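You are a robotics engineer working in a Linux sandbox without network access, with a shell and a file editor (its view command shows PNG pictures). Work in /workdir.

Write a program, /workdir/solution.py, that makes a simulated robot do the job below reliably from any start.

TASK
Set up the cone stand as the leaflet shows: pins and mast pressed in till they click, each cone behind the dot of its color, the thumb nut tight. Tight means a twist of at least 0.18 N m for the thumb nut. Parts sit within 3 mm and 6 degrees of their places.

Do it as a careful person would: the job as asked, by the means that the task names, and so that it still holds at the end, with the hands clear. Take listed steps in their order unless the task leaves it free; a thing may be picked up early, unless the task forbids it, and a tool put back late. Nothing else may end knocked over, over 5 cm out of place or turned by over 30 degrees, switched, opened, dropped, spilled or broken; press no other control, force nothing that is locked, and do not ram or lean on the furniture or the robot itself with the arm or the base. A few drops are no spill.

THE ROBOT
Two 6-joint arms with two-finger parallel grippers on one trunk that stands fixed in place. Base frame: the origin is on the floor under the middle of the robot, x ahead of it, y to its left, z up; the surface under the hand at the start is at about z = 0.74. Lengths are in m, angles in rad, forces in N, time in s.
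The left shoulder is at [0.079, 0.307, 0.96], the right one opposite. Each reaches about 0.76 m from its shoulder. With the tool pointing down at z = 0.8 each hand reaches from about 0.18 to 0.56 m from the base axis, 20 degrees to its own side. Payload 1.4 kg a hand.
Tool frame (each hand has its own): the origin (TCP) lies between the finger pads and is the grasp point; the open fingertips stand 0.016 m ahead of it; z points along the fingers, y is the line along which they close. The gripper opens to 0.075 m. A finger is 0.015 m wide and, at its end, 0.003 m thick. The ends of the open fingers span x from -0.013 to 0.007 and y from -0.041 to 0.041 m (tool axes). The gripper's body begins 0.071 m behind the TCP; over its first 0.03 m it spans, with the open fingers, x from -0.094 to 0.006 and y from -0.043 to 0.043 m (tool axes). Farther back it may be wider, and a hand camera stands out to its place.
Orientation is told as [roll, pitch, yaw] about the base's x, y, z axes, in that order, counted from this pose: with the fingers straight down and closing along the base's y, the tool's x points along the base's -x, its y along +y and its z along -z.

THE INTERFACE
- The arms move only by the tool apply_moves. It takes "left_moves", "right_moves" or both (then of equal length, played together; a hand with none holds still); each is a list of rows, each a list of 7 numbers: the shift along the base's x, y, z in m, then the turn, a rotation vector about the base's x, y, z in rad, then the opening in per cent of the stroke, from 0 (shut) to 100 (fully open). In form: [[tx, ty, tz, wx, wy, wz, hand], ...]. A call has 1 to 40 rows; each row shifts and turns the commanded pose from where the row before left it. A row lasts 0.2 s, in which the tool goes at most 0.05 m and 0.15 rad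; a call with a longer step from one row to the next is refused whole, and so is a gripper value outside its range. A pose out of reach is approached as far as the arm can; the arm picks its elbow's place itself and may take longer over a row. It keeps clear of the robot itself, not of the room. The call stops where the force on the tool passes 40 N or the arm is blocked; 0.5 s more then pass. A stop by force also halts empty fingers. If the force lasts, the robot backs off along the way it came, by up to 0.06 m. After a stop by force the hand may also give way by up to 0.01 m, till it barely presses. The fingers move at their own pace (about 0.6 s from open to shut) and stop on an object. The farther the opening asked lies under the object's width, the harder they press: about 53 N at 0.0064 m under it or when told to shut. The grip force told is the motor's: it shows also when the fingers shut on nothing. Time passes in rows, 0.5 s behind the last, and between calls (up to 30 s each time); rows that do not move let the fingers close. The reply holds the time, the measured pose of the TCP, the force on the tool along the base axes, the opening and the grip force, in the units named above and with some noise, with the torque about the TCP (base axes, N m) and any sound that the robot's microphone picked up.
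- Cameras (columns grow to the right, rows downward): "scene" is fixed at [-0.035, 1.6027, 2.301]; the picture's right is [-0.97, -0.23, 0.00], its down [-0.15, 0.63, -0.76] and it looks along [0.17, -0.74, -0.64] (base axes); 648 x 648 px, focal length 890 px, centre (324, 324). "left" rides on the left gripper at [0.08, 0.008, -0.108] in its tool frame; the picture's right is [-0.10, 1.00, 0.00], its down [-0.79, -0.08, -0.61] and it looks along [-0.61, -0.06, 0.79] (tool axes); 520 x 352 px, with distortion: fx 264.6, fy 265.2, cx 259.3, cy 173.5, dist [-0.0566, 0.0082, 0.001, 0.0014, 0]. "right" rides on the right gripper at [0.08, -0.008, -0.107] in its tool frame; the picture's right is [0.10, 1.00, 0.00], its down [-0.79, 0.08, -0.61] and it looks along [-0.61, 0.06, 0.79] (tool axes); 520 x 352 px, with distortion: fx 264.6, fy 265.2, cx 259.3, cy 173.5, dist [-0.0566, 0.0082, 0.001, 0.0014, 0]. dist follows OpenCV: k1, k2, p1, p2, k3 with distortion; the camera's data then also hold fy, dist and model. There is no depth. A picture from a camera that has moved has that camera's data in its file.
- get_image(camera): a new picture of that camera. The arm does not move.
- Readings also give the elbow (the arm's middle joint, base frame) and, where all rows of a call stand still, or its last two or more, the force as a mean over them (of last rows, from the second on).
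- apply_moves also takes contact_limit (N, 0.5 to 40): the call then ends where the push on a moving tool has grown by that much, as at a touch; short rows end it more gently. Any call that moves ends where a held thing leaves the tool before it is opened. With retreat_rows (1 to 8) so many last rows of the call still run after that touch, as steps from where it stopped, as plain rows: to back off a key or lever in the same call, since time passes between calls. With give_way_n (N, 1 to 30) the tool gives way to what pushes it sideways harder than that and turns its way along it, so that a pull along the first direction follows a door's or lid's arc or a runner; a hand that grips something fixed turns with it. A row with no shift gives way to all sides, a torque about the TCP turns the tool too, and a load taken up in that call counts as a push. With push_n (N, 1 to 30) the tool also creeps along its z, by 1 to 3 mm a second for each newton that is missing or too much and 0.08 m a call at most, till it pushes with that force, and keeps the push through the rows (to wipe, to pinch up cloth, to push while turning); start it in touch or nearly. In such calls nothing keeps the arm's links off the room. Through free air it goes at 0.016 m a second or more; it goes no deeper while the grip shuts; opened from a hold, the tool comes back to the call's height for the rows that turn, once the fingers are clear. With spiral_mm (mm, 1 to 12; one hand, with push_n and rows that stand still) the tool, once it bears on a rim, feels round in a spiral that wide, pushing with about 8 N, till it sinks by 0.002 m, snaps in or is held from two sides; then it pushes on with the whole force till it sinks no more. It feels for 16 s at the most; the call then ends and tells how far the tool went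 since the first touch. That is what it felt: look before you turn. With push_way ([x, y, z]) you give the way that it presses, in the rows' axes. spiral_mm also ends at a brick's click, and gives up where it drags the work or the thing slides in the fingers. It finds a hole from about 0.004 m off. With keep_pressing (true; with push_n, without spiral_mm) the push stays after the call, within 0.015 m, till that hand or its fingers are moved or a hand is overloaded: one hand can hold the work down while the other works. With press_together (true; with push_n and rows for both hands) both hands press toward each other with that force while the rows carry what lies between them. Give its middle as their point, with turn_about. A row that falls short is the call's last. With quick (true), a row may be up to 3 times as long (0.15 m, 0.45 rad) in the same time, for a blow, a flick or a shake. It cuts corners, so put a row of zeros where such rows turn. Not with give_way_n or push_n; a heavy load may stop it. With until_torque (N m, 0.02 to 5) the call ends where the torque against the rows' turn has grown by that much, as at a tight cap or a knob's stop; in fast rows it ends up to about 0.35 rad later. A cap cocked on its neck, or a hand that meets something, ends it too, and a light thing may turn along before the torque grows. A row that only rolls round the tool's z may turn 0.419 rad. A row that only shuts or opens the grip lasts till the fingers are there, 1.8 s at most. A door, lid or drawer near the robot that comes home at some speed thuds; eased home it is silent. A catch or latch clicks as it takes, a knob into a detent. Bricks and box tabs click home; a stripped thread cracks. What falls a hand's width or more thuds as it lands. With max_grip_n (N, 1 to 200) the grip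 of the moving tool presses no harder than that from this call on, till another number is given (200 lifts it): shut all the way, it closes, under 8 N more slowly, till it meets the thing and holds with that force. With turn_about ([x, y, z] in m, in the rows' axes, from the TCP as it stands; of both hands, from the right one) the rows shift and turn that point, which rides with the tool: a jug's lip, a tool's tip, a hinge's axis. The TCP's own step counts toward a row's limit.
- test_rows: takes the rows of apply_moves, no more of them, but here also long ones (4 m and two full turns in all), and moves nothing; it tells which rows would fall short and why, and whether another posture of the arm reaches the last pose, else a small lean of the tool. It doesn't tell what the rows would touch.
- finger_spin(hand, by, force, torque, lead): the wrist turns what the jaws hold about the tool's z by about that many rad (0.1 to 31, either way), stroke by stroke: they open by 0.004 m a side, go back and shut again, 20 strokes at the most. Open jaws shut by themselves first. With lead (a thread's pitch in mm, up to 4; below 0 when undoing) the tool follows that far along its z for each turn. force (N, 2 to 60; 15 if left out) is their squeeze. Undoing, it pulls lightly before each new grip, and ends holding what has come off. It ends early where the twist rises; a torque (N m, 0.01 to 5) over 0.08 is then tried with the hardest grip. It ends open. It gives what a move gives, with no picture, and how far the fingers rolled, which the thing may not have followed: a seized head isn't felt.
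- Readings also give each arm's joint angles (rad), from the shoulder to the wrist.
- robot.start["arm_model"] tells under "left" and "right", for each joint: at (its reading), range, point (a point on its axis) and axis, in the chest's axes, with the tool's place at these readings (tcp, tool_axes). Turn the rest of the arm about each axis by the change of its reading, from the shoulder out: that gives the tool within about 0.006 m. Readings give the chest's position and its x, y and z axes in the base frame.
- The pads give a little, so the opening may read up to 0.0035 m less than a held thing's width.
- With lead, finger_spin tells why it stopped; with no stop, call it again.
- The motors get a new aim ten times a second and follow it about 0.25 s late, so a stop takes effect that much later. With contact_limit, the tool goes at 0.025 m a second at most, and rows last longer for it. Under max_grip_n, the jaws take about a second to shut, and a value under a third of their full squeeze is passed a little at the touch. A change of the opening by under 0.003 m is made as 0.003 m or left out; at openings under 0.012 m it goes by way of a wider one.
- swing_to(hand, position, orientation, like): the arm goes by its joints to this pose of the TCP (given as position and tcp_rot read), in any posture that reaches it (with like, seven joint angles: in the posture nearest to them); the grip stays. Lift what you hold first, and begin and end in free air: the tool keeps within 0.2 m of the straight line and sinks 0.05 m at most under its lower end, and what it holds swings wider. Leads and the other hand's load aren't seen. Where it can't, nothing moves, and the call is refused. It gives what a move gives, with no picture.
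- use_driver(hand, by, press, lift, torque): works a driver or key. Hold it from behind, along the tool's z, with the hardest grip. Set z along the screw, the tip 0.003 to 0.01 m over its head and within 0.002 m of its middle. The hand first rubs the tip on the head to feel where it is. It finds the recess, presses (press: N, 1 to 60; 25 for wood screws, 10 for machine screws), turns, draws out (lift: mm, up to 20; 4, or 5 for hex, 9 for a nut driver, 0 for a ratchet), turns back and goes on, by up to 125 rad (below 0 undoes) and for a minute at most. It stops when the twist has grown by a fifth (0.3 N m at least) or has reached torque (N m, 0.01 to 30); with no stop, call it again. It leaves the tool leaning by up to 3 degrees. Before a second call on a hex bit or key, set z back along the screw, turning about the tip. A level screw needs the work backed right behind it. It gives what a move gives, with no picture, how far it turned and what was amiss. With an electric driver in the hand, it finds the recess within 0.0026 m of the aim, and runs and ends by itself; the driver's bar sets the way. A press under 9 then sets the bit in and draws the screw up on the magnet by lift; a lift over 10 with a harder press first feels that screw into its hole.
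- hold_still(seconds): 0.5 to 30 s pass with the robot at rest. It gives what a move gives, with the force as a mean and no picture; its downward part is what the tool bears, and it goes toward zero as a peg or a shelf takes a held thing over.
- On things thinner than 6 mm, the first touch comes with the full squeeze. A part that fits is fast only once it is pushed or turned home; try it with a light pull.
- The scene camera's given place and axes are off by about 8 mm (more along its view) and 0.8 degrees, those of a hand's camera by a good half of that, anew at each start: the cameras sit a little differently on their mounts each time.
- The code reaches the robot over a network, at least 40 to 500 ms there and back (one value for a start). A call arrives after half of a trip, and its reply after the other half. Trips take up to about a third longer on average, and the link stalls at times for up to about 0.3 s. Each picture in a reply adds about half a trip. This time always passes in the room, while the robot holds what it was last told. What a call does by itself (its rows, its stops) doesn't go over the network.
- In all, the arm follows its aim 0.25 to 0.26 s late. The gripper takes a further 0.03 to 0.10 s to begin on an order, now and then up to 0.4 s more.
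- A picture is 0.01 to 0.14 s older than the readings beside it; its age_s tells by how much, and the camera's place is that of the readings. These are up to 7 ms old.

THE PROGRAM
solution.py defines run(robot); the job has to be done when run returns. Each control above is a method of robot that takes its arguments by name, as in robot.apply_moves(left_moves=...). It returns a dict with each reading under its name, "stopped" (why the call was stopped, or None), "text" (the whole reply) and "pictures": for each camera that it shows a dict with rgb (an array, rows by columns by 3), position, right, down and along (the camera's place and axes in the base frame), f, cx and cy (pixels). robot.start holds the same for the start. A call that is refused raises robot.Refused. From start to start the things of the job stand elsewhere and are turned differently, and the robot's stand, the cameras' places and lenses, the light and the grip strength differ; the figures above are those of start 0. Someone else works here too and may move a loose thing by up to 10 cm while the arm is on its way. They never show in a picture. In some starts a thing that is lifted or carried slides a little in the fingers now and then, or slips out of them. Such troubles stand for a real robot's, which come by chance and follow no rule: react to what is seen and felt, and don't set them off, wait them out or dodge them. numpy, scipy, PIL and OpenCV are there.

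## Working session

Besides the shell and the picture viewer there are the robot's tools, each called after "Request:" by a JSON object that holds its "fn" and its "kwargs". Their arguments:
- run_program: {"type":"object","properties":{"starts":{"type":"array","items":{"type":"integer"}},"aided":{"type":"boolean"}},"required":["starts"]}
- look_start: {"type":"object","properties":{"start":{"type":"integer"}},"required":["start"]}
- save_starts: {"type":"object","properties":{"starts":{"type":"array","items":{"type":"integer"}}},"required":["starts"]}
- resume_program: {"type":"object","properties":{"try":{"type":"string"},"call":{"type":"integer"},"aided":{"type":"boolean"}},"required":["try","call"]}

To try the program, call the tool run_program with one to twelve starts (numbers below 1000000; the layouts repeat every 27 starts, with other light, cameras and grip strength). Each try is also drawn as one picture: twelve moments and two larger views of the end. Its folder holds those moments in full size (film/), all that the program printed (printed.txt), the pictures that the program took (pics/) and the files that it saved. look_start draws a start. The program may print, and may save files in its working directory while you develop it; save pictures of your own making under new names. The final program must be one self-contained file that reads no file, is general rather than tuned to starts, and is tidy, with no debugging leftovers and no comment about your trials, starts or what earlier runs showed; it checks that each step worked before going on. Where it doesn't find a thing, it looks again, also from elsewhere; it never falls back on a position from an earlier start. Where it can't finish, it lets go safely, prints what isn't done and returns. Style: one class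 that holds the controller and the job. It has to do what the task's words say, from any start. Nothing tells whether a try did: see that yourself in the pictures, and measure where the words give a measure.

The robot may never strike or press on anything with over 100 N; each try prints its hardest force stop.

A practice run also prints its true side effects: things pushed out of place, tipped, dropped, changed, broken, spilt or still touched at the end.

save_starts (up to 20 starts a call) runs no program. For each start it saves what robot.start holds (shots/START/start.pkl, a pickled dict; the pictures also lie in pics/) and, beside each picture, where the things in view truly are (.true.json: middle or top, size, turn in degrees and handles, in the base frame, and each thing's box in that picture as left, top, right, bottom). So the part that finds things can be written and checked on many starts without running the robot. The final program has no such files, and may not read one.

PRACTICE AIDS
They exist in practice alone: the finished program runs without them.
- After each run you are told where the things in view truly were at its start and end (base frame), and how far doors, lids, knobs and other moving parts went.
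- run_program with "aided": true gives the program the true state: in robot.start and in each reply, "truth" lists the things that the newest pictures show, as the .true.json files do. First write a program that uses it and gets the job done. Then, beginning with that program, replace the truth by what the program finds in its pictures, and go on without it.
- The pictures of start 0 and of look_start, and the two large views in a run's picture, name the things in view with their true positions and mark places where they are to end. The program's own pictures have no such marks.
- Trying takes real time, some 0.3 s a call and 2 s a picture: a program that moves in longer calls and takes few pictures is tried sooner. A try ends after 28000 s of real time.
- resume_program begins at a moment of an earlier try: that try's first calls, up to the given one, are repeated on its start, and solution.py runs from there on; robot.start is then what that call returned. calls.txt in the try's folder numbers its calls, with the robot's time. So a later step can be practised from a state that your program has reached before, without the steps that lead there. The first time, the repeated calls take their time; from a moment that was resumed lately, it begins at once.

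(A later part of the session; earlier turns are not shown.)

```bash
cd /workdir; ls -la; wc -l src/*.py; cat mk.sh
```

```text
total 392
drwxr-xr-x  9 agent agent  4096 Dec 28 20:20 .
drwxr-xr-x 22 root  root   4096 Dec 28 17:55 ..
drwxr-xr-x  2 agent agent  4096 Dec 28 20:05 __pycache__
-rw-r--r--  1 agent agent 81286 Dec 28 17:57 cal.pkl
-rw-r--r--  1 agent agent  1235 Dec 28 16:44 cam.py
-rw-r--r--  1 agent agent  5801 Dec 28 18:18 dev.py
-rw-r--r--  1 agent agent   527 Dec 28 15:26 dump.py
-rw-r--r--  1 agent agent 38757 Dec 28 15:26 dump.txt
-rw-r--r--  1 agent agent   857 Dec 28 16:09 dump2.py
-rw-r--r--  1 agent agent  1352 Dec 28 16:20 e1.py
-rw-r--r--  1 agent agent  2322 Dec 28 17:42 e2.py
-rw-r--r--  1 agent agent  3691 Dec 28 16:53 edge0.py
-rw-r--r--  1 agent agent  2582 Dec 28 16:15 kin.py
-rw-r--r--  1 agent agent  1938 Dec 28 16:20 kin0.py
-rw-r--r--  1 agent agent  3173 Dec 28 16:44 lib.py
-rwxr-xr-x  1 agent agent    98 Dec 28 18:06 mk.sh
-rw-r--r--  1 agent agent   604 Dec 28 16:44 mont.py
-rw-r--r--  1 agent agent  3135 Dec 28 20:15 off.py
drwxr-xr-x  2 agent agent  4096 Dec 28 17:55 pics
drwxr-xr-x 31 agent agent  4096 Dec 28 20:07 runs
drwxr-xr-x 29 agent agent  4096 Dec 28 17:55 shots
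-rw-r--r--  1 agent agent   852 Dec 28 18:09 shots.py
-rw-r--r--  1 agent agent 49143 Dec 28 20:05 solution.py
drwxr-xr-x  2 agent agent  4096 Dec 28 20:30 src
drwxr-xr-x  3 agent agent  4096 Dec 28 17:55 start0
-rw-r--r--  1 agent agent   632 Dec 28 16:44 t1.py
-rw-r--r--  1 agent agent   686 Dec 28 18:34 t10.py
-rw-r--r--  1 agent agent   883 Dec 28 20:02 t11.py
-rw-r--r--  1 agent agent  1110 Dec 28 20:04 t12.py
-rw-r--r--  1 agent agent   452 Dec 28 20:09 t13.py
-rw-r--r--  1 agent agent   846 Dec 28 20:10 t14.py
-rw-r--r--  1 agent agent   520 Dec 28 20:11 t15.py
-rw-r--r--  1 agent agent  1268 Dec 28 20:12 t16.py
-rw-r--r--  1 agent agent  1653 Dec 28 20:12 t17.py
-rw-r--r--  1 agent agent  1386 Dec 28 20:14 t18.py
-rw-r--r--  1 agent agent  1885 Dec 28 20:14 t19.py
-rw-r--r--  1 agent agent  1302 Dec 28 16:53 t2.py
-rw-r--r--  1 agent agent  1315 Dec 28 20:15 t20.py
-rw-r--r--  1 agent agent   893 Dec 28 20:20 t21.py
-rw-r--r--  1 agent agent  1174 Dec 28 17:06 t3.py
-rw-r--r--  1 agent agent  1261 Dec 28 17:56 t4.py
-rw-r--r--  1 agent agent  1860 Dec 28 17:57 t5.py
-rw-r--r--  1 agent agent  3895 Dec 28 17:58 t6.py
-rw-r--r--  1 agent agent  1394 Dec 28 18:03 t7.py
-rw-r--r--  1 agent agent   973 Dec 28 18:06 t8.py
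-rw-r--r--  1 agent agent  1241 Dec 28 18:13 t9.py
drwxr-xr-x  2 agent agent  4096 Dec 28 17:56 v
-rw-r--r--  1 agent agent  1719 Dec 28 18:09 x1.py
-rw-r--r--  1 agent agent  2343 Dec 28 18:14 x2.py
-rw-r--r--  1 agent agent  2324 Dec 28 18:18 x3.py
-rw-r--r--  1 agent agent  1715 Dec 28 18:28 x4.py
-rw-r--r--  1 agent agent  1601 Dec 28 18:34 x5.py
-rw-r--r--  1 agent agent  2103 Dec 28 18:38 x6.py
-rw-r--r--  1 agent agent  1813 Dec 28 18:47 x7.py
-rw-r--r--  1 agent agent  1508 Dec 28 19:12 x8.py
-rw-r--r--  1 agent agent   949 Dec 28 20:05 x9.py
-rw-r--r--  1 agent agent  2708 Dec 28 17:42 xlib.py
  239 src/a_geo.py
  291 src/b_vis.py
  236 src/c_parts.py
  383 src/d_ctl.py
  186 src/e_see.py
  142 src/f_plan.py
 1477 total
#!/bin/bash
cd /workdir; cat src/[a-z]_*.py "$@" > solution.py; python3 -m py_compile solution.py
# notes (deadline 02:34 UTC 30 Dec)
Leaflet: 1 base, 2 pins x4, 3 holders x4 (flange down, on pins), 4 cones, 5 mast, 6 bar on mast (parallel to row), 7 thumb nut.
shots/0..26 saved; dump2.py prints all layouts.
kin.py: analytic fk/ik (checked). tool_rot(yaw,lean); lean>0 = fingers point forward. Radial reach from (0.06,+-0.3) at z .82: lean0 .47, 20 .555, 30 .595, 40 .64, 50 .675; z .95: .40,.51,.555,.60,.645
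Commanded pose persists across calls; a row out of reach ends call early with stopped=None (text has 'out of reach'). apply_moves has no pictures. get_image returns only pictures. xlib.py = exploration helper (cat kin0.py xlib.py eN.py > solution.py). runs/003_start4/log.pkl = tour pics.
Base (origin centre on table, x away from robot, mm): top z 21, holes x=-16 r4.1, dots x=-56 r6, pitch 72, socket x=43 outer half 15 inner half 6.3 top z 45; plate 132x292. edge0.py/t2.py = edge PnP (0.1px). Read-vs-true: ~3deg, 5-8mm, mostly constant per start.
runs/004_start6,11/log.pkl: finger pics (tag finger) + calibration poses (tag cal). Base is loose & may be moved by 'someone' early (start 11: +55mm).
Joints: backlash-like deadband mrad ~[5,14,11,11,9,8]; decaying dither (8 rows, 1.5x) gives ~0.7mm. Real time ~0.7 s per sim s, 2 starts ran in parallel.
'arm would meet the other arm' also cuts a call short (cmd pose then = where it got to).
```

```bash
cd /workdir; cat src/a_geo.py
```

```text
"""Sets up the cone stand: pins, holders, cones, mast, guide bar and thumb nut.

The arms' readings are off by millimetres and degrees, so the hand cameras do the measuring.
Each camera is first tied to its fingers, then both arms are calibrated on the stand's base, and
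every part is found by fitting its outline to the edges in a picture.  Poses are 4 x 4 matrices.
"""
import functools
import itertools
import math
from types import SimpleNamespace as Record

import cv2
import numpy as np
from scipy.ndimage import distance_transform_edt
from scipy.spatial.transform import Rotation

MM = 0.001
DEG = math.pi / 180
UP = np.array([0.0, 0.0, 1.0])
TABLE, TRAY = 0.74, 0.748

# ------------------------------------------------------------------------------------ poses


def turn(vector):
    """Rotation matrix of a rotation vector."""
    return cv2.Rodrigues(np.asarray(vector, float))[0]


def turn_of(matrix):
    """Rotation vector of a rotation matrix."""
    return Rotation.from_matrix(matrix[:3, :3]).as_rotvec()


def pose(position=(0, 0, 0), rotation=np.eye(3)):
    result = np.eye(4)
    result[:3, :3], result[:3, 3] = rotation, position
    return result


def shift(x=0.0, y=0.0, z=0.0):
    return pose((x, y, z))


def spin(angle):
    return pose(rotation=turn(UP * angle))


def nudge(step):
    """Pose of a six-vector: a shift and a rotation vector."""
    return pose(step[:3], turn(step[3:]))


def gap(start, end):
    """The six-vector that leads from one pose to another, in the first one's axes."""
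    between = inverse(start) @ end
    return np.r_[between[:3, 3], turn_of(between)]


def inverse(frame):
    return pose(-frame[:3, 3] @ frame[:3, :3], frame[:3, :3].T)


def carry(frame, points):
    return np.asarray(points) @ frame[:3, :3].T + frame[:3, 3]


def place_of(frame):
    return frame[:3, 3]


def heading(frame):
    return math.atan2(frame[1, 0], frame[0, 0])


def tilt_of(frame):
    return math.acos(min(1.0, frame[2, 2]))


def wrap(angle, period=2 * math.pi):
    return (angle + period / 2) % period - period / 2


def norm(vectors):
    return np.linalg.norm(vectors, axis=-1)


def unit(vectors):
    return vectors / (norm(vectors)[..., None] + 1e-12)


def skew(v):
    return np.array([[0, -v[2], v[1]], [v[2], 0, -v[0]], [-v[1], v[0], 0]])


def transport(frame):
    """Matrix that turns a six-vector in a frame's axes into one in its parent's axes."""
    rotation = frame[:3, :3]
    return np.block([[rotation, skew(frame[:3, 3]) @ rotation], [np.zeros((3, 3)), rotation]])


def spread(*sigmas):
    return np.diag(np.square(sigmas))


FINGERS_DOWN = np.diag([-1.0, 1.0, -1.0])


def hand_pose(position, yaw, lean):
    """Tool pose that faces along yaw, with the fingers leaning forward from straight down."""
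    return pose(position, turn(UP * yaw) @ turn([0, -lean, 0]) @ FINGERS_DOWN)


# -------------------------------------------------------------------------------------- arm

SHOULDER_OUT, UPPER_ARM, FOREARM, WRIST = 0.02, 0.264, (0.245, 0.06), 0.074
WRIST_TO_TOOL = np.array([0.044, 0.0, 0.1663])
TOOL_AXES = np.array([[0, 0, 1.0], [0, 1, 0], [-1, 0, 0]])
JOINT_LOW = np.array([-2.0, -1.535, 0.035, -1.535, 0.035, -2.059])
JOINT_HIGH = np.array([2.0, 2.059, 3.054, 1.535, 3.106, 2.059])
JOINT_SLACK = np.array([5, 14, 11, 11, 9, 8]) * 1e-3   # lag of each joint through friction
JOINT_STIFFNESS = np.array([80, 80, 80, 10, 10, 10.0])
ARM_ERRORS = np.r_[[0.03] * 6, [0.002] * 3, [0.004] * 3, [0.04] * 3]


def shoulder(side):
    """Where the first joint's axis is; side is 1 for the right arm and -1 for the left."""
    return np.array([0.06, -0.3 * side, 0.96])


def forward(side, q):
    """Tool pose, joint places and joint axes for six joint angles."""
    first = turn((0, 0, side * q[0]))
    upper = first @ turn((0, q[1], 0))
    fore = upper @ turn((0, q[2] - math.pi / 2, 0))
    wrist = fore @ turn((0, q[3], 0))
    swung = wrist @ turn((0, 0, side * (math.pi / 2 - q[4])))
    tool = swung @ turn((side * q[5], 0, 0)) @ TOOL_AXES
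    places = np.cumsum([shoulder(side), SHOULDER_OUT * first[:, 0], UPPER_ARM * upper[:, 2],
                        fore @ (FOREARM[0], 0, FOREARM[1]), WRIST * wrist[:, 0], 0 * UP], axis=0)
    axes = np.array([side * UP, *[first[:, 1]] * 3, -side * wrist[:, 2], side * swung[:, 0]])
    return pose(places[5] + tool @ WRIST_TO_TOOL, tool), places, axes


def backward(side, tool):
    """Joint angles for a tool pose, or None if it is too far."""
    wrist = carry(tool, -WRIST_TO_TOOL) - shoulder(side)
    swing = math.atan2(wrist[1], wrist[0])
    m = turn((0, 0, -swing)) @ tool[:3, :3] @ TOOL_AXES.T
    pitch = math.atan2(-m[2, 0], m[0, 0])
    out = math.hypot(wrist[0], wrist[1]) - SHOULDER_OUT - WRIST * math.cos(pitch)
    up = wrist[2] + WRIST * math.sin(pitch)
    fore = math.hypot(*FOREARM)
    cosine = (out * out + up * up - UPPER_ARM ** 2 - fore ** 2) / (2 * UPPER_ARM * fore)
    if abs(cosine) > 1:
        return None
    bend = math.acos(cosine)
    q2 = math.atan2(out, up) - math.atan2(fore * math.sin(bend), UPPER_ARM + fore * cosine)
    q3 = bend + math.atan2(FOREARM[1], FOREARM[0])
    return np.array([side * swing, q2, q3, pitch - q2 - q3 + math.pi / 2,
                     math.pi / 2 - side * math.asin(max(-1.0, min(1.0, m[1, 0]))),
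                     side * math.atan2(-m[1, 2], m[1, 1])])


def joint_room(q):
    """How far the joints are from their ends and the elbow from being stretched."""
    if q is None:
        return -1.0
    return min((q - JOINT_LOW).min(), (JOINT_HIGH - q).min(), (q[2] - 0.4) / 3)


def lead_for(side, q, point, force):
    """How far the command must lead the soft joints for them to put a force on a point."""
    _, places, axes = forward(side, q)
    return (np.cross(point - places, force) * axes).sum(1) / JOINT_STIFFNESS


def weight_torques(q):
    """Rough torque of the arm's own weight on the shoulder, elbow and wrist."""
    fore = q[1] + q[2] - math.pi / 2
    wrist = 1.6 * math.cos(fore + q[3])
    elbow = wrist + 4.5 * math.cos(fore - 0.24)
    return np.array([elbow + 7.6 * math.sin(q[1]), elbow, wrist])


def joint_errors(errors, q):
    """True minus read joint angles.  errors: six offsets, three sags, the tool's six-vector."""
    return errors[:6] + np.r_[0, errors[6:9] * weight_torques(q), 0, 0]


def true_tool(side, errors, q):
    return forward(side, q + joint_errors(errors, q))[0] @ nudge(errors[9:])


def read_joints(side, errors, tool):
    """The joint readings at which the tool truly has this pose, or None."""
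    true = backward(side, tool @ inverse(nudge(errors[9:])))
    if true is None:
        return None
    return true - joint_errors(errors, true - errors[:6])


# -------------------------------------------------------------------------------- clearance

FINGER_BALLS = 24


@functools.lru_cache(64)
def hand_balls(opening):
    """Balls (x, y, z, radius) in the tool frame that fill the fingers, gripper and camera."""
    finger = [(4, 1.5, 13, 3), (-4, 1.5, 13, 3), (3, 3, 0, 4), (-12, 3, 0, 4), (2, 5, -15, 6),
              (-25, 5, -15, 6), (-2, 9, -35, 10), (-22, 9, -35, 10), (-40, 7, -35, 8),
              (-6, 14, -58, 15), (-32, 14, -58, 15), (-58, 12, -58, 14)]
    balls = [(x, s * (y + opening / MM / 2), z, r) for x, y, z, r in finger for s in (-1, 1)]
    balls += [(x, y, -85, 20) for x in (-12, -44, -76) for y in (-28, 0, 28)]
    balls += [(-44, 0, -125, 35), (-44, 0, -165, 38), (-95, 0, -165, 35)]
    balls += [(x, 0, -118, 9) for x in (0, 20, 40, 60)] + [(88, 0, -118, 19)]
    return np.array(balls) * MM


def block(frame, half_x, half_y, radius, low, high):
    """An upright obstacle with a rounded rectangle as its footprint."""
    return [*frame[:2, 3], heading(frame), half_x, half_y, radius, low, high]


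def floor(height):
    return block(shift(0.6), 0.45, 1.2, 0.0, 0.6, height)


def clearance(balls, blocks):
    """Least distance from any of the balls to any of the blocks."""
    x, y, yaw, half_x, half_y, radius, low, high = np.asarray(blocks).T
    dx, dy, z = balls[:, :1] - x, balls[:, 1:2] - y, balls[:, 2:3]
    along = np.maximum(abs(dx * np.cos(yaw) + dy * np.sin(yaw)) - half_x, 0)
    across = np.maximum(abs(dy * np.cos(yaw) - dx * np.sin(yaw)) - half_y, 0)
    beside, above = np.hypot(along, across) - radius, np.maximum(low - z, z - high)
    outside = np.hypot(np.maximum(beside, 0), np.maximum(above, 0))
    return (outside + np.minimum(np.maximum(beside, above), 0) - balls[:, 3:]).min()
```

```bash
cd /workdir; cat src/b_vis.py
```

```text
# --------------------------------------------------------------------------------- pictures

def make_shot(picture, camera):
    """A picture with its lens, the camera's pose and the layers that the edge search uses."""
    rgb = np.ascontiguousarray(picture['rgb'])
    smooth = cv2.GaussianBlur(rgb.astype(np.float32), (0, 0), 0.8)
    logs = cv2.GaussianBlur(np.log(smooth + 15), (0, 0), 1.0)
    return Record(rgb=rgb, smooth=smooth, camera=camera, hidden=np.zeros(rgb.shape[:2], np.uint8),
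                  slope_u=cv2.Sobel(logs, -1, 1, 0) / 8, slope_v=cv2.Sobel(logs, -1, 0, 1) / 8,
                  focal=np.array([picture['f'], picture.get('fy', picture['f'])]),
                  centre=np.array([picture['cx'], picture['cy']]),
                  lens=np.array(picture.get('dist', np.zeros(5)), float))


def project(shot, points):
    """Pixels of points; those far outside the view all land outside the picture."""
    local = carry(inverse(shot.camera), points)
    flat = np.clip(local[..., :2] / np.maximum(local[..., 2:], 1e-3), -1.6, 1.6)
    x, y = flat[..., 0], flat[..., 1]
    k1, k2, p1, p2, k3 = shot.lens
    r = x * x + y * y
    gain = 1 + r * (k1 + r * (k2 + r * k3))
    bent = np.stack([x * gain + 2 * p1 * x * y + p2 * (r + 2 * x * x),
                     y * gain + 2 * p2 * x * y + p1 * (r + 2 * y * y)], -1)
    return bent * shot.focal + shot.centre


def rays(shot, pixels):
    matrix = np.array([[shot.focal[0], 0, shot.centre[0]], [0, shot.focal[1], shot.centre[1]],
                       [0, 0, 1]])
    flat = cv2.undistortPoints(np.reshape(pixels, (-1, 1, 2)).astype(float), matrix, shot.lens)
    return np.c_[flat[:, 0], np.ones(len(flat))] @ shot.camera[:3, :3].T


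def on_level(shot, pixels, height):
    """Where the rays of pixels meet a level plane."""
    way, eye = rays(shot, pixels), place_of(shot.camera)
    return eye + way * (height - eye[2]) / np.minimum(way[:, 2:], -1e-3)


def sample(layer, pixels):
    grid = np.float32(pixels).reshape(-1, pixels.shape[-2], 2)
    values = cv2.remap(layer, grid, None, cv2.INTER_LINEAR)
    return values.reshape(pixels.shape[:-1] + layer.shape[2:])


def in_view(shot, pixels, hidden=None):
    hidden = shot.hidden if hidden is None else hidden
    size = np.array(hidden.shape[::-1])
    index = np.clip(np.round(pixels), 0, size - 1).astype(int)
    inside = ((pixels > 3) & (pixels < size - 4)).all(-1)
    return inside & (hidden[index[..., 1], index[..., 0]] == 0)


def cover(mask, shot, points, border=2):
    """Marks the convex hull of points in a mask."""
    hull = cv2.convexHull(np.int32(np.round(project(shot, points))))
    cv2.fillConvexPoly(mask, hull, 1)
    cv2.polylines(mask, [hull], True, 1, 2 * border + 1)


# An outline is an array of rows (point, tangent, shade).  Seen from the camera, it runs
# counterclockwise round what it bounds; shade is 1 where that is darker than its surround,
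# -1 where it is lighter and 0 where it may be either.

def line(start, end, count, shade=0):
    start, end = np.array(start, float), np.array(end, float)
    steps = (np.arange(count)[:, None] + 1) / (count + 1)
    return np.c_[start + steps * (end - start), np.tile([*unit(end - start), shade], (count, 1))]


def arc(centre, radius, count, shade=0, middle=0.0, half=math.pi):
    angles = middle + half * (2 * np.arange(count) + 1 - count) / count
    out = np.c_[np.cos(angles), np.sin(angles), np.zeros(count)]
    return np.c_[centre + radius * out, np.cross(UP, out), np.full(count, shade)]


def frame_lines(centre, half_x, half_y, counts, shade=0):
    corners = centre + np.array([[1, -1, 0], [1, 1, 0], [-1, 1, 0], [-1, -1, 0]]) * (half_x, half_y, 0)
    return np.vstack([line(corners[i], corners[(i + 1) % 4], counts[i % 2], shade) for i in range(4)])


def trace(shot, frame, outline):
    """Points, pixels, outward normals and shades of an outline at a pose."""
    rows = outline(carry(inverse(frame), place_of(shot.camera)))
    points = carry(frame, rows[:, :3])
    pixels = project(shot, points)
    along = unit(project(shot, points + 1e-4 * rows[:, 3:6] @ frame[:3, :3].T) - pixels)
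    return points, pixels, np.c_[-along[:, 1], along[:, 0]], rows[:, 6]


def edge_strength(shot, pixels, normals, shades):
    """0 to 1: how clearly an edge of the right direction and shade lies at each pixel."""
    du, dv = sample(shot.slope_u, pixels), sample(shot.slope_v, pixels)
    across = du * normals[:, :1] + dv * normals[:, 1:]
    along = dv * normals[:, :1] - du * normals[:, 1:]
    right_way = across.sum(-1) * shades >= 0
    return np.clip((norm(across) - 0.7 * norm(along)) * right_way / 0.08, 0, 1)


def best_shift(shot, frame, outline, offsets, hidden=None):
    """The pose, among those shifted by the offsets, whose outline lies best on edges."""
    points, _, normals, shades = trace(shot, frame, outline)
    pixels = project(shot, points + offsets[:, None])
    seen = in_view(shot, pixels, hidden)
    scores = (edge_strength(shot, pixels, normals, shades) * seen).sum(1)
    scores = scores / (0.7 * seen.sum(1) + 0.3 * seen.sum(1).max() + 1)
    return pose(offsets[scores.argmax()]) @ frame, scores.max()


def grid(step, *reaches):
    axes = [np.arange(-round(reach / step), round(reach / step) + 1) * step for reach in reaches]
    return np.stack(np.meshgrid(*axes), -1).reshape(-1, len(reaches))


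def find_edges(shot, pixels, normals, shades, reach):
    """Offset along each normal of the strongest edge within reach, and its contrast."""
    steps = np.arange(-reach - 1, reach + 1.01, 0.5)
    profile = sample(shot.smooth, pixels[:, None] + steps[:, None] * normals[:, None])
    rise = profile[:, 2:] - profile[:, :-2]
    height = norm(rise) * (rise.sum(-1) * shades[:, None] >= 0)
    steps = steps[1:-1]
    peak = (height[:, 1:-1] >= height[:, :-2]) & (height[:, 1:-1] >= height[:, 2:])
    best = (peak * height[:, 1:-1] / (1 + (steps[1:-1] / reach) ** 2)).argmax(1)
    rows = np.arange(len(pixels))
    before, top, after = height[rows, best], height[rows, best + 1], height[rows, best + 2]
    offsets = steps[best + 1] + 0.25 * (before - after) / np.minimum(before - 2 * top + after, -1e-6)
    found = peak[rows, best]
    return np.where(found, offsets, 0), found * top / (profile[rows, best + 2].mean(-1) + 15)


def fit_outline(shots, outline, start, prior, doubt, reaches=(4, 3, 2, 2)):
    """Moves a pose till its outline lies on the edges in the (shot, hidden mask) pairs.

    prior and doubt are what was known before: a pose and a covariance in that pose's axes.
    Returns the pose, its covariance, and the number and the share of points that found an edge.
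    """
    frame, known = start, np.linalg.inv(doubt)
    for reach in reaches:
        marks = []
        for shot, hidden in shots:
            points, pixels, normals, shades = trace(shot, frame, outline)
            offsets, contrast = find_edges(shot, pixels, normals, shades, reach)
            seen = in_view(shot, pixels, hidden)
            marks.append((shot, carry(inverse(frame), points)[seen], normals[seen],
                          (pixels + offsets[:, None] * normals)[seen], contrast[seen]))

        def misses(at):
            return np.concatenate([((project(shot, carry(at, local)) - goal) * normals).sum(1)
                                   for shot, local, normals, goal, _ in marks])

        trust = np.clip((np.concatenate([mark[4] for mark in marks]) - 0.03) / 0.12, 0, 1)
        for _ in range(3):
            miss = misses(frame)
            slopes = np.array([misses(frame @ nudge(1e-5 * axis)) - miss for axis in np.eye(6)]) / 1e-5
            weights = trust / (1 + (3 * miss / reach) ** 2) ** 2 / 0.6 ** 2
            information = known + (slopes * weights) @ slopes.T
            pull = (slopes * weights) @ miss + known @ gap(prior, frame)
            frame = frame @ nudge(-np.linalg.solve(information, pull))
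    hits = int(((abs(misses(frame)) < 0.8) & (trust > 0.15)).sum())
    return Record(frame=frame, doubt=np.linalg.inv(information), hits=hits,
                  share=hits / max(len(trust), 1))


# ---------------------------------------------------------------------------------- gripper

# The open fingers' outline as the left camera sees it (mm, tool frame); the right is its mirror.
FINGER_CORNERS = np.array([
    (7.5, -66.3, -63.7), (7.0, -45.0, -11.6), (7.0, -40.2, 15.8), (6.0, -37.9, 16.3),
    (-6.0, -37.4, 15.0), (-60.5, -39.7, -52.4), (-67.2, 41.2, -46.7), (-6.0, 37.4, 14.3),
    (5.6, 37.9, 16.9), (6.9, 40.2, 16.1), (7.2, 45.0, -11.9), (7.2, 62.4, -53.4),
    (8.5, 2.8, -64.3), (7.9, 27.5, -63.9)]) * MM
FINGER_EDGES = [(0, 1, 10), (1, 2, 6), (2, 3, 2), (3, 4, 3), (4, 5, 14), (6, 7, 14), (7, 8, 3),
                (8, 9, 2), (9, 10, 6), (10, 11, 10), (12, 13, 6)]
STROKE = 0.075


def finger_outline(side):
    corners = FINGER_CORNERS * (1, -side, 1)
    rows = np.vstack([line(corners[a], corners[b], count, 1) for a, b, count in FINGER_EDGES])
    rows[:, 3:6] *= side
    return lambda eye: rows


def gripper_pieces(opening):
    """Corners of convex pieces that together fill the gripper, in the tool frame."""
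    tip = [(7, 0, 16.5), (7, 3, 16.5), (-6, 0, 15.5), (-6, 3, 15.5)]
    knee = [(7.5, 0, -12), (7.5, 8, -12), (-30, 0, -12), (-30, 5, -12)]
    root = [(8, 2, -53), (8, 28, -53), (8, 2, -75), (8, 30, -75), (-75, 2, -60), (-75, 30, -75)]
    pieces = [(np.array(piece) * MM + (0, opening / 2, 0)) * (1, s, 1)
              for piece in (tip + knee, knee + root) for s in (-1, 1)]
    wide = max(0.05, opening / 2 + 0.03)
    return pieces + [np.array([(x, y, z) for x in (0.009, -0.09) for y in (-wide, wide)
                               for z in (-0.062, -0.1)])]


# ------------------------------------------------------------------------------------- base
# Its frame lies on the table under its middle; x points away from the row of dots.

BASE_HALF = (0.066, 0.146)
BASE_TOP, SOCKET_TOP = 0.021, 0.045
SLOTS = np.array([1.5, 0.5, -0.5, -1.5]) * 0.072
HOLES = np.array([(-0.016, y, BASE_TOP) for y in SLOTS])
DOTS = np.array([(-0.056, y, BASE_TOP) for y in SLOTS])
SOCKET = np.array([0.043, 0.0, SOCKET_TOP])
PLAIN = np.array([(x, y, BASE_TOP) for x in (-0.036, 0.005) for y in np.linspace(-0.13, 0.13, 9)])
BASE_EDGES = np.vstack([arc(hole, 4 * MM, 16, 1) for hole in HOLES]
                       + [arc(dot, 5.9 * MM, 20, 1) for dot in DOTS]
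                       + [frame_lines(SOCKET, 6.3 * MM, 6.3 * MM, (5, 5), 1),
                          frame_lines(SOCKET, 14.9 * MM, 14.9 * MM, (6, 6)),
                          frame_lines(UP * BASE_TOP, *BASE_HALF, (30, 14))])
# How much red, green and blue a spot of each colour takes from the base's cream.
SPOTS = {'yellow': (0.05, 0.25, 0.97), 'green': (0.71, 0.37, 0.59), 'red': (0.2, 0.71, 0.68),
         'blue': (0.79, 0.59, 0.16), 'dark': (0.56, 0.57, 0.6)}


def base_outline(eye):
    return BASE_EDGES


def base_marks(shot):
    """Small spots on a light ground: their pixels, places and colour names."""
    low = shot.smooth.min(2)
    marks = []
    for size in (15, 41):
        kernel = cv2.getStructuringElement(cv2.MORPH_RECT, (size, size))
        ground = cv2.morphologyEx(shot.smooth, cv2.MORPH_CLOSE, kernel)
        spots = np.uint8((low < 0.74 * ground.min(2)) & (shot.hidden == 0))
        count, labels, stats, middles = cv2.connectedComponentsWithStats(spots)
        for index in range(1, count):
            left, top, width, height, area = stats[index]
            if area < 6 or max(width, height) > 1.3 * size or area < 0.5 * width * height:
                continue
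            place = on_level(shot, middles[index], TABLE + BASE_TOP)[0]
            depth = carry(inverse(shot.camera), place)[2]
            if not 4 * MM < max(width, height) * depth / shot.focal[0] < 22 * MM:
                continue
            u, v = np.round(middles[index]).astype(int)
            loss = unit(1 - shot.smooth[v, u] / (ground[v, u] + 1))
            name = min(SPOTS, key=lambda key: norm(loss - SPOTS[key]))
            if all(norm(mark.pixel - middles[index]) > 3 for mark in marks):
                marks.append(Record(pixel=middles[index], place=place, colour=name))
    return marks


def find_base(shot, colours=None):
    """The base's rough pose and its dots' colours from left to right, or None.

    With the colours known, two dots are enough; without them all four have to show.
    """
    marks = base_marks(shot)
    dots = [mark for mark in marks if mark.colour != 'dark']
    if len(dots) < 2:
        return None
    places = np.array([complex(*mark.place[:2]) for mark in marks])
    model = np.array([complex(*point[:2]) for point in (*DOTS, *HOLES)])
    best = None
    for one in dots:
        for other in dots:
            slots = (0, 3) if colours is None else [colours.index(m.colour) for m in (one, other)]
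            if slots[0] >= slots[1]:
                continue
            start, end = complex(*one.place[:2]), complex(*other.place[:2])
            factor = (end - start) / (model[slots[1]] - model[slots[0]])
            if not 0.8 < abs(factor) < 1.25 or abs(np.angle(factor)) > 60 * DEG:
                continue
            apart = abs((start + factor * (model - model[slots[0]]))[:, None] - places)
            match = [marks[row.argmin()] if row.min() < 8 * MM else None for row in apart]
            names = [mark and mark.colour for mark in match[:4]]
            if colours is None and set(names) != set(SPOTS) - {'dark'}:
                continue
            names = colours or names
            pairs = [(point, mark.pixel) for point, mark, name
                     in zip((*DOTS, *HOLES), match, names + ['dark'] * 4) if mark and mark.colour == name]
            if best is None or len(pairs) > len(best[0]):
                middle = start - factor * model[slots[0]]
                best = pairs, shift(middle.real, middle.imag, TABLE) @ spin(np.angle(factor)), names
    if best is None:
        return None
    pairs, start, names = best
    points, pixels = map(np.array, zip(*pairs))
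    frame, known = start, np.linalg.inv(spread(0.05, 0.05, 0.01, 0.04, 0.04, 0.3))
    for _ in range(6):
        miss = (project(shot, carry(frame, points)) - pixels).ravel()
        slopes = np.array([(project(shot, carry(frame @ nudge(1e-5 * axis), points)) - pixels).ravel()
                           - miss for axis in np.eye(6)]) / 1e-5
        frame = frame @ nudge(-np.linalg.solve(known + slopes @ slopes.T,
                                               slopes @ miss + known @ gap(start, frame)))
    return Record(frame=frame, colours=names, marks=len(pairs))
```

```bash
cd /workdir; cat src/c_parts.py
```

```text
# ------------------------------------------------------------------------------------ parts
# A part's frame lies in the middle of its underside, with z up; the bar runs along its y.

# The stacked convex pieces of each kind: half x, half y, lower and upper radius, low, high (mm).
SHAPES = {'pin': [(0, 0, 4, 4, 0, 12), (0, 0, 6, 6, 12, 79), (0, 0, 6, 4, 79, 82)],
          'mast': [(6, 6, 0, 0, 0, 168), (0, 0, 2.8, 2.8, 168, 190)],
          'holder': [(0, 0, 26.5, 26.5, 0, 3.7), (0, 0, 21.2, 17.6, 3.7, 30)],
          'cone': [(0, 0, 25, 25, 0, 7), (0, 0, 28, 21, 7, 73.5), (0, 0, 21, 17, 73.5, 78),
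                   (0, 0, 14.3, 14.3, 78, 86)],
          'bar': [(11, 122, 0, 0, 0, 16)],
          'nut': [(0, 0, 12.9, 12.9, 0, 15)],
          'rack': [(15, 115, 0, 0, 0, 16)],
          'block': [(20, 20, 0, 0, 0, 30)],
          'base': [(66, 146, 0, 0, 0, 21)],
          'socket': [(15, 15, 0, 0, 0, 24)]}
# Circles on a kind's top: y, radius (mm) and shade.
RINGS = {'holder': [(0, 6.7, 1)], 'cone': [(0, 12.2, 1)], 'nut': [(0, 3.4, 1)],
         'bar': [(y, 5, -1) for y in (-108, -36, 36, 108)] + [(0, 3.3, 1)]}
SHADES = {'holder': 1, 'nut': 1}
SUNK = {('pin', 'rack'): 11.9, ('pin', 'base'): 11.9, ('mast', 'rack'): 30, ('mast', 'base'): 24}


def piece_corners(half_x, half_y, lower, upper, low, high):
    count = 32 if lower else 4
    angles = (np.arange(count) + 0.5) * 2 * math.pi / count
    out = np.c_[np.cos(angles), np.sin(angles)]
    return np.vstack([np.c_[np.sign(out) * (half_x, half_y) + radius * out, np.full(count, z)]
                      for radius, z in ((lower, low), (upper, high))]) * MM


def silhouette(kind):
    """The outline of a kind: the rim of its pieces as seen from an eye, and its rings."""
    pieces = [piece_corners(*piece) for piece in SHAPES[kind]]
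    top = SHAPES[kind][-1][-1] * MM

    def outline(eye):
        ahead = unit(UP * top / 2 - eye)
        across = unit(np.cross(ahead, (0.123, 0.456, 0.789)))
        spacing = norm(UP * top / 2 - eye) / 130

        def flat(points):
            return (points - eye) @ np.c_[np.cross(ahead, across), across] / np.maximum(
                (points - eye) @ ahead, 1e-3)[:, None]

        rims = [piece[cv2.convexHull(np.float32(100 * flat(piece)), returnPoints=False)[:, 0]]
                for piece in pieces]
        rows = []
        for rim in rims:
            edges = np.roll(rim, -1, 0) - rim
            lengths = norm(np.cross(edges, unit(rim - eye)))
            ends = np.cumsum(lengths)
            at = np.arange(spacing / 2, ends[-1], spacing)
            index = np.searchsorted(ends, at)
            points = rim[index] + edges[index] * (1 - (ends[index] - at) / lengths[index])[:, None]
            free = np.minimum(ends[index] - at, at - ends[index] + lengths[index]) > (
                0.5 * spacing * (len(rim) < 9))
            for other in rims:
                if other is not rim:
                    walls = unit(np.cross(other - eye, np.roll(other, -1, 0) - eye))
                    free &= ((points - eye) @ walls.T).max(1) > 0.4 * spacing
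            rows.append(np.c_[points, unit(edges[index]), np.full(len(at), SHADES.get(kind, 0))][free])
        if eye[2] - top > 0.3 * norm(eye):
            rows += [arc(np.array([0, y * MM, top]), radius * MM, int(5 * radius * MM / spacing) + 1, shade)
                     for y, radius, shade in RINGS.get(kind, ())]
        return np.vstack(rows)

    return outline


def filling(kind):
    """Balls (x, y, z, radius) that fill a kind."""
    balls = []
    for half_x, half_y, radius, _, low, high in SHAPES[kind]:
        size = min(half_x + radius, (high - low) / 2, 12)
        inner = piece_corners(max(half_x - size, 0), 0, max(radius - size, 1e-3), 0, 0, 0)[:32:4] / MM
        balls += [(x, y + along, z, size) for x, y, _ in np.unique(inner.round(1) + 0.0, axis=0)
                  for along in np.linspace(-1, 1, 1 + half_y // 10) * max(half_y - size, 0)
                  for z in np.linspace(low + size, high - size, max(1, int((high - low) / size / 1.5)))]
    return np.array(balls) * MM


OUTLINES = {kind: silhouette(kind) for kind in SHAPES}
HULLS = {kind: np.vstack([piece_corners(*piece) for piece in SHAPES[kind]]) for kind in SHAPES}
BALLS = {kind: filling(kind) for kind in SHAPES}


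class Part(Record):
    """A thing of the job.  It lies loose, sits in a parent or is held; frame is None if it is lost."""

    __eq__, __hash__ = object.__eq__, object.__hash__

    def __init__(self, kind, colour=None, parent=None, seat=None):
        super().__init__(kind=kind, colour=colour, parent=parent, seat=seat, frame=None,
                         hand=None, grip=None, place=None, last=np.array([0.4, 0.0, TABLE]))


def outline_of(part):
    """A part's outline without what is sunk in its parent."""
    sunk = SUNK.get((part.kind, part.parent and part.parent.kind), -1) * MM
    return lambda eye: (lambda rows: rows[rows[:, 2] >= sunk])(OUTLINES[part.kind](eye))


def balls_at(frame, balls):
    return np.c_[carry(frame, balls[:, :3]), balls[:, 3]]


def part_blocks(part):
    if tilt_of(part.frame) > 40 * DEG:
        return [block(shift(x, y), 0, 0, radius, z - radius, z + radius)
                for x, y, z, radius in balls_at(part.frame, BALLS[part.kind])]
    blocks = []
    for half_x, half_y, radius, _, low, high in np.array(SHAPES[part.kind]) * MM:
        middle = part.frame @ shift(z=(low + high) / 2)
        rise = (high - low) / 2 + abs(middle[2, :2]) @ (half_x + radius, half_y + radius)
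        blocks.append(block(middle, half_x, half_y, radius, middle[2, 3] - rise, middle[2, 3] + rise))
    return blocks


# ---------------------------------------------------------------------------------- finding

# Against the base's cream: log of red and of blue over green, tolerance, least and most green.
TINTS = {'dark': (-0.04, 0.12, 0.2, 0.0, 0.42), 'wood': (0.27, -0.12, 0.18, 0.1, 0.62),
         'teal': (-0.75, 0.1, 0.35, 0.2, 1.2), 'yellow': (0.24, -1.15, 0.55, 0.2, 1.0),
         'green': (-0.67, -0.44, 0.33, 0.15, 0.9), 'red': (1.15, 0.1, 0.6, 0.05, 0.6),
         'blue': (-0.58, 0.6, 0.33, 0.1, 0.7)}
# For each kind: its tint, and the height, half x, half y and radius of its middle section (mm).
SECTIONS = {'holder': ('dark', 14, 0, 0, 20), 'nut': ('dark', 11, 0, 0, 11), 'cone': (None, 35, 0, 0, 22),
            'bar': ('teal', 15, 9, 120, 0), 'rack': ('wood', 16, 13, 113, 0)}
CELL = 0.004
CELLS = np.stack(np.meshgrid(np.arange(0.1, 0.86, CELL), np.arange(-0.76, 0.76, CELL), indexing='ij'), -1)


def tint_mask(shot, tint):
    red, blue, tolerance, least, most = TINTS[tint]
    r, g, b = np.moveaxis((shot.smooth + 1) / shot.hand.cream, 2, 0)
    near = np.hypot(np.log(r / g) - red, np.log(b / g) - blue) < tolerance
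    return np.float32(near & (g > least) & (g < most))


def likely_places(views, kind, tint, count):
    """Upright poses, best first, where the views agree on a patch of the tint of the kind's size."""
    height, half_x, half_y, radius = np.array(SECTIONS[kind][1:]) * MM
    points = np.dstack([CELLS, np.full(CELLS.shape[:2], TABLE + height)])
    votes, sights = 0, 0
    for shot, hidden in views:
        pixels = project(shot, points)
        weight = in_view(shot, pixels, hidden) / norm(points - place_of(shot.camera)) ** 2
        votes, sights = votes + weight * sample(tint_mask(shot, tint), pixels), sights + weight
    share = np.float32(votes / (sights + 0.3))
    size = int((half_y + radius) / CELL) + 6
    x, y = np.mgrid[-size:size + 1, -size:size + 1] * CELL
    yaws, scores = np.arange(-90, 90, 4 if half_y else 180) * DEG, []
    for yaw in yaws:
        out = np.hypot(np.maximum(abs(x * math.cos(yaw) + y * math.sin(yaw)) - half_x, 0),
                       np.maximum(abs(y * math.cos(yaw) - x * math.sin(yaw)) - half_y, 0)) - radius
        inside, around = out <= 0, (out > 2 * CELL) & (out < 5 * CELL)
        scores.append(cv2.filter2D(share, -1, inside / inside.sum() - 0.6 * around / around.sum()))
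    best, frames = np.max(scores, 0), []
    while len(frames) < count and best.max() > 0.25:
        i, j = np.unravel_index(best.argmax(), best.shape)
        frames.append(shift(*CELLS[i, j], TABLE + 4 * MM) @ spin(yaws[np.argmax([s[i, j] for s in scores])]))
        best[norm(CELLS - CELLS[i, j]) < 1.5 * (half_x + radius)] = 0
    return frames


def sight_of(shot, hidden, outline, frame):
    """How well an outline at a pose shows in a shot: its visible points times their share."""
    if carry(inverse(shot.camera), place_of(frame))[2] < 0.02:
        return 0.0
    seen = in_view(shot, trace(shot, frame, outline)[1], hidden)
    return seen.sum() * seen.mean()


def match(views, outline, frames, offsets, doubt):
    """Fits an outline in (shot, hidden mask) pairs, starting at the best of the shifted poses.

    The fit's share is that of the two best views, each taken by itself.
    """
    start = max((best_shift(shot, frame, outline, offsets, hidden) for shot, hidden in views
                 for frame in frames), key=lambda pair: pair[1])[0]
    fit = fit_outline(views, outline, start, start, doubt, (5, 4, 3, 2, 2))
    if len(views) > 1:
        singles = [fit_outline([view], outline, fit.frame, fit.frame, doubt, (3, 2)) for view in views]
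        fit.share = np.mean(sorted([one.share for one in singles if one.hits > 12] or [0])[-2:])
    return fit


def ground_map(views):
    """For each cell, whether it is bare table and whether it is a tray."""
    points = np.dstack([CELLS, np.full(CELLS.shape[:2], TABLE + 2 * MM)])
    layers = []
    for shot, hidden in views:
        pixels = project(shot, points)
        colour = (sample(shot.smooth, pixels) + 1) / shot.hand.cream
        layers.append(np.ma.array(np.log(colour[..., 0] / colour[..., 2]), mask=~in_view(shot, pixels, hidden)))
    warmth = np.ma.median(np.ma.stack(layers), 0)
    nearest = distance_transform_edt(np.ma.getmaskarray(warmth), return_indices=True)[1]
    warmth = cv2.medianBlur(np.float32(warmth.data[tuple(nearest)]), 5)
    return (warmth > 0.055) & (warmth < 0.22), warmth < -0.14


# ----------------------------------------------------------------------------------- grasps

def grip_spec(height, ahead, width, wide, lift, force, leans, azimuths=range(0, 360, 15), turns=None):
    """How a kind is held.

    The pads' middle lies at a height on it and ahead of the TCP; the fingers open wide, close to
    its width and lift it (all in mm).  The first of the leans is the best.  The hand may face along
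    the azimuths in its frame, and it fits its place at the turns (all in degrees).
    """
    return Record(height=height * MM, ahead=ahead * MM, width=width * MM, wide=wide * MM, lift=lift * MM,
                  force=force, leans=leans, azimuths=azimuths, turns=turns or azimuths)


GRIPS = {'pin': grip_spec(62, 0, 11.5, 38, 24, 60, (25, 18, 32, 38, 44, 50)),
         'holder': grip_spec(23.5, 0, 40, 62, 25, 30, (12, 3, 20, 28, 35, 41, 46)),
         'cone': grip_spec(66, 0, 45, 66, 25, 20, (15, 5, 23, 30, 36, 42, 48)),
         'mast': grip_spec(140, 0, 11.5, 38, 40, 60, (18, 10, 25, 31, 37, 43), range(0, 360, 90)),
         'bar': grip_spec(12, 9, 22, 46, 30, 40, (15, 5, 23, 30, 35, 40), (90, 270), (0, 180)),
         'nut': grip_spec(11.5, 9, 25, 44, 30, 20, (20, 12, 26, 32, 38, 44)),
         'socket': grip_spec(17, 4, 30, 56, 0, 50, (20, 10, 28, 35, 41, 47), (0,))}
HOVER = 0.012


def new_place(parent, seat, entry=0, free=0, lookouts=0, colour=None):
    """Where a part goes: a seat in its parent's frame, or in the robot's for no parent.

    entry is how far above its seat the part first meets its counterpart, and free how far above it
    it stops sliding freely (mm).  The other hand watches it go in from so many lookouts.
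    """
    return Record(parent=parent, seat=seat, entry=entry * MM, free=free * MM, lookouts=lookouts, colour=colour)


def place_frame(place):
    return place.seat if place.parent is None else place.parent.frame @ place.seat
```

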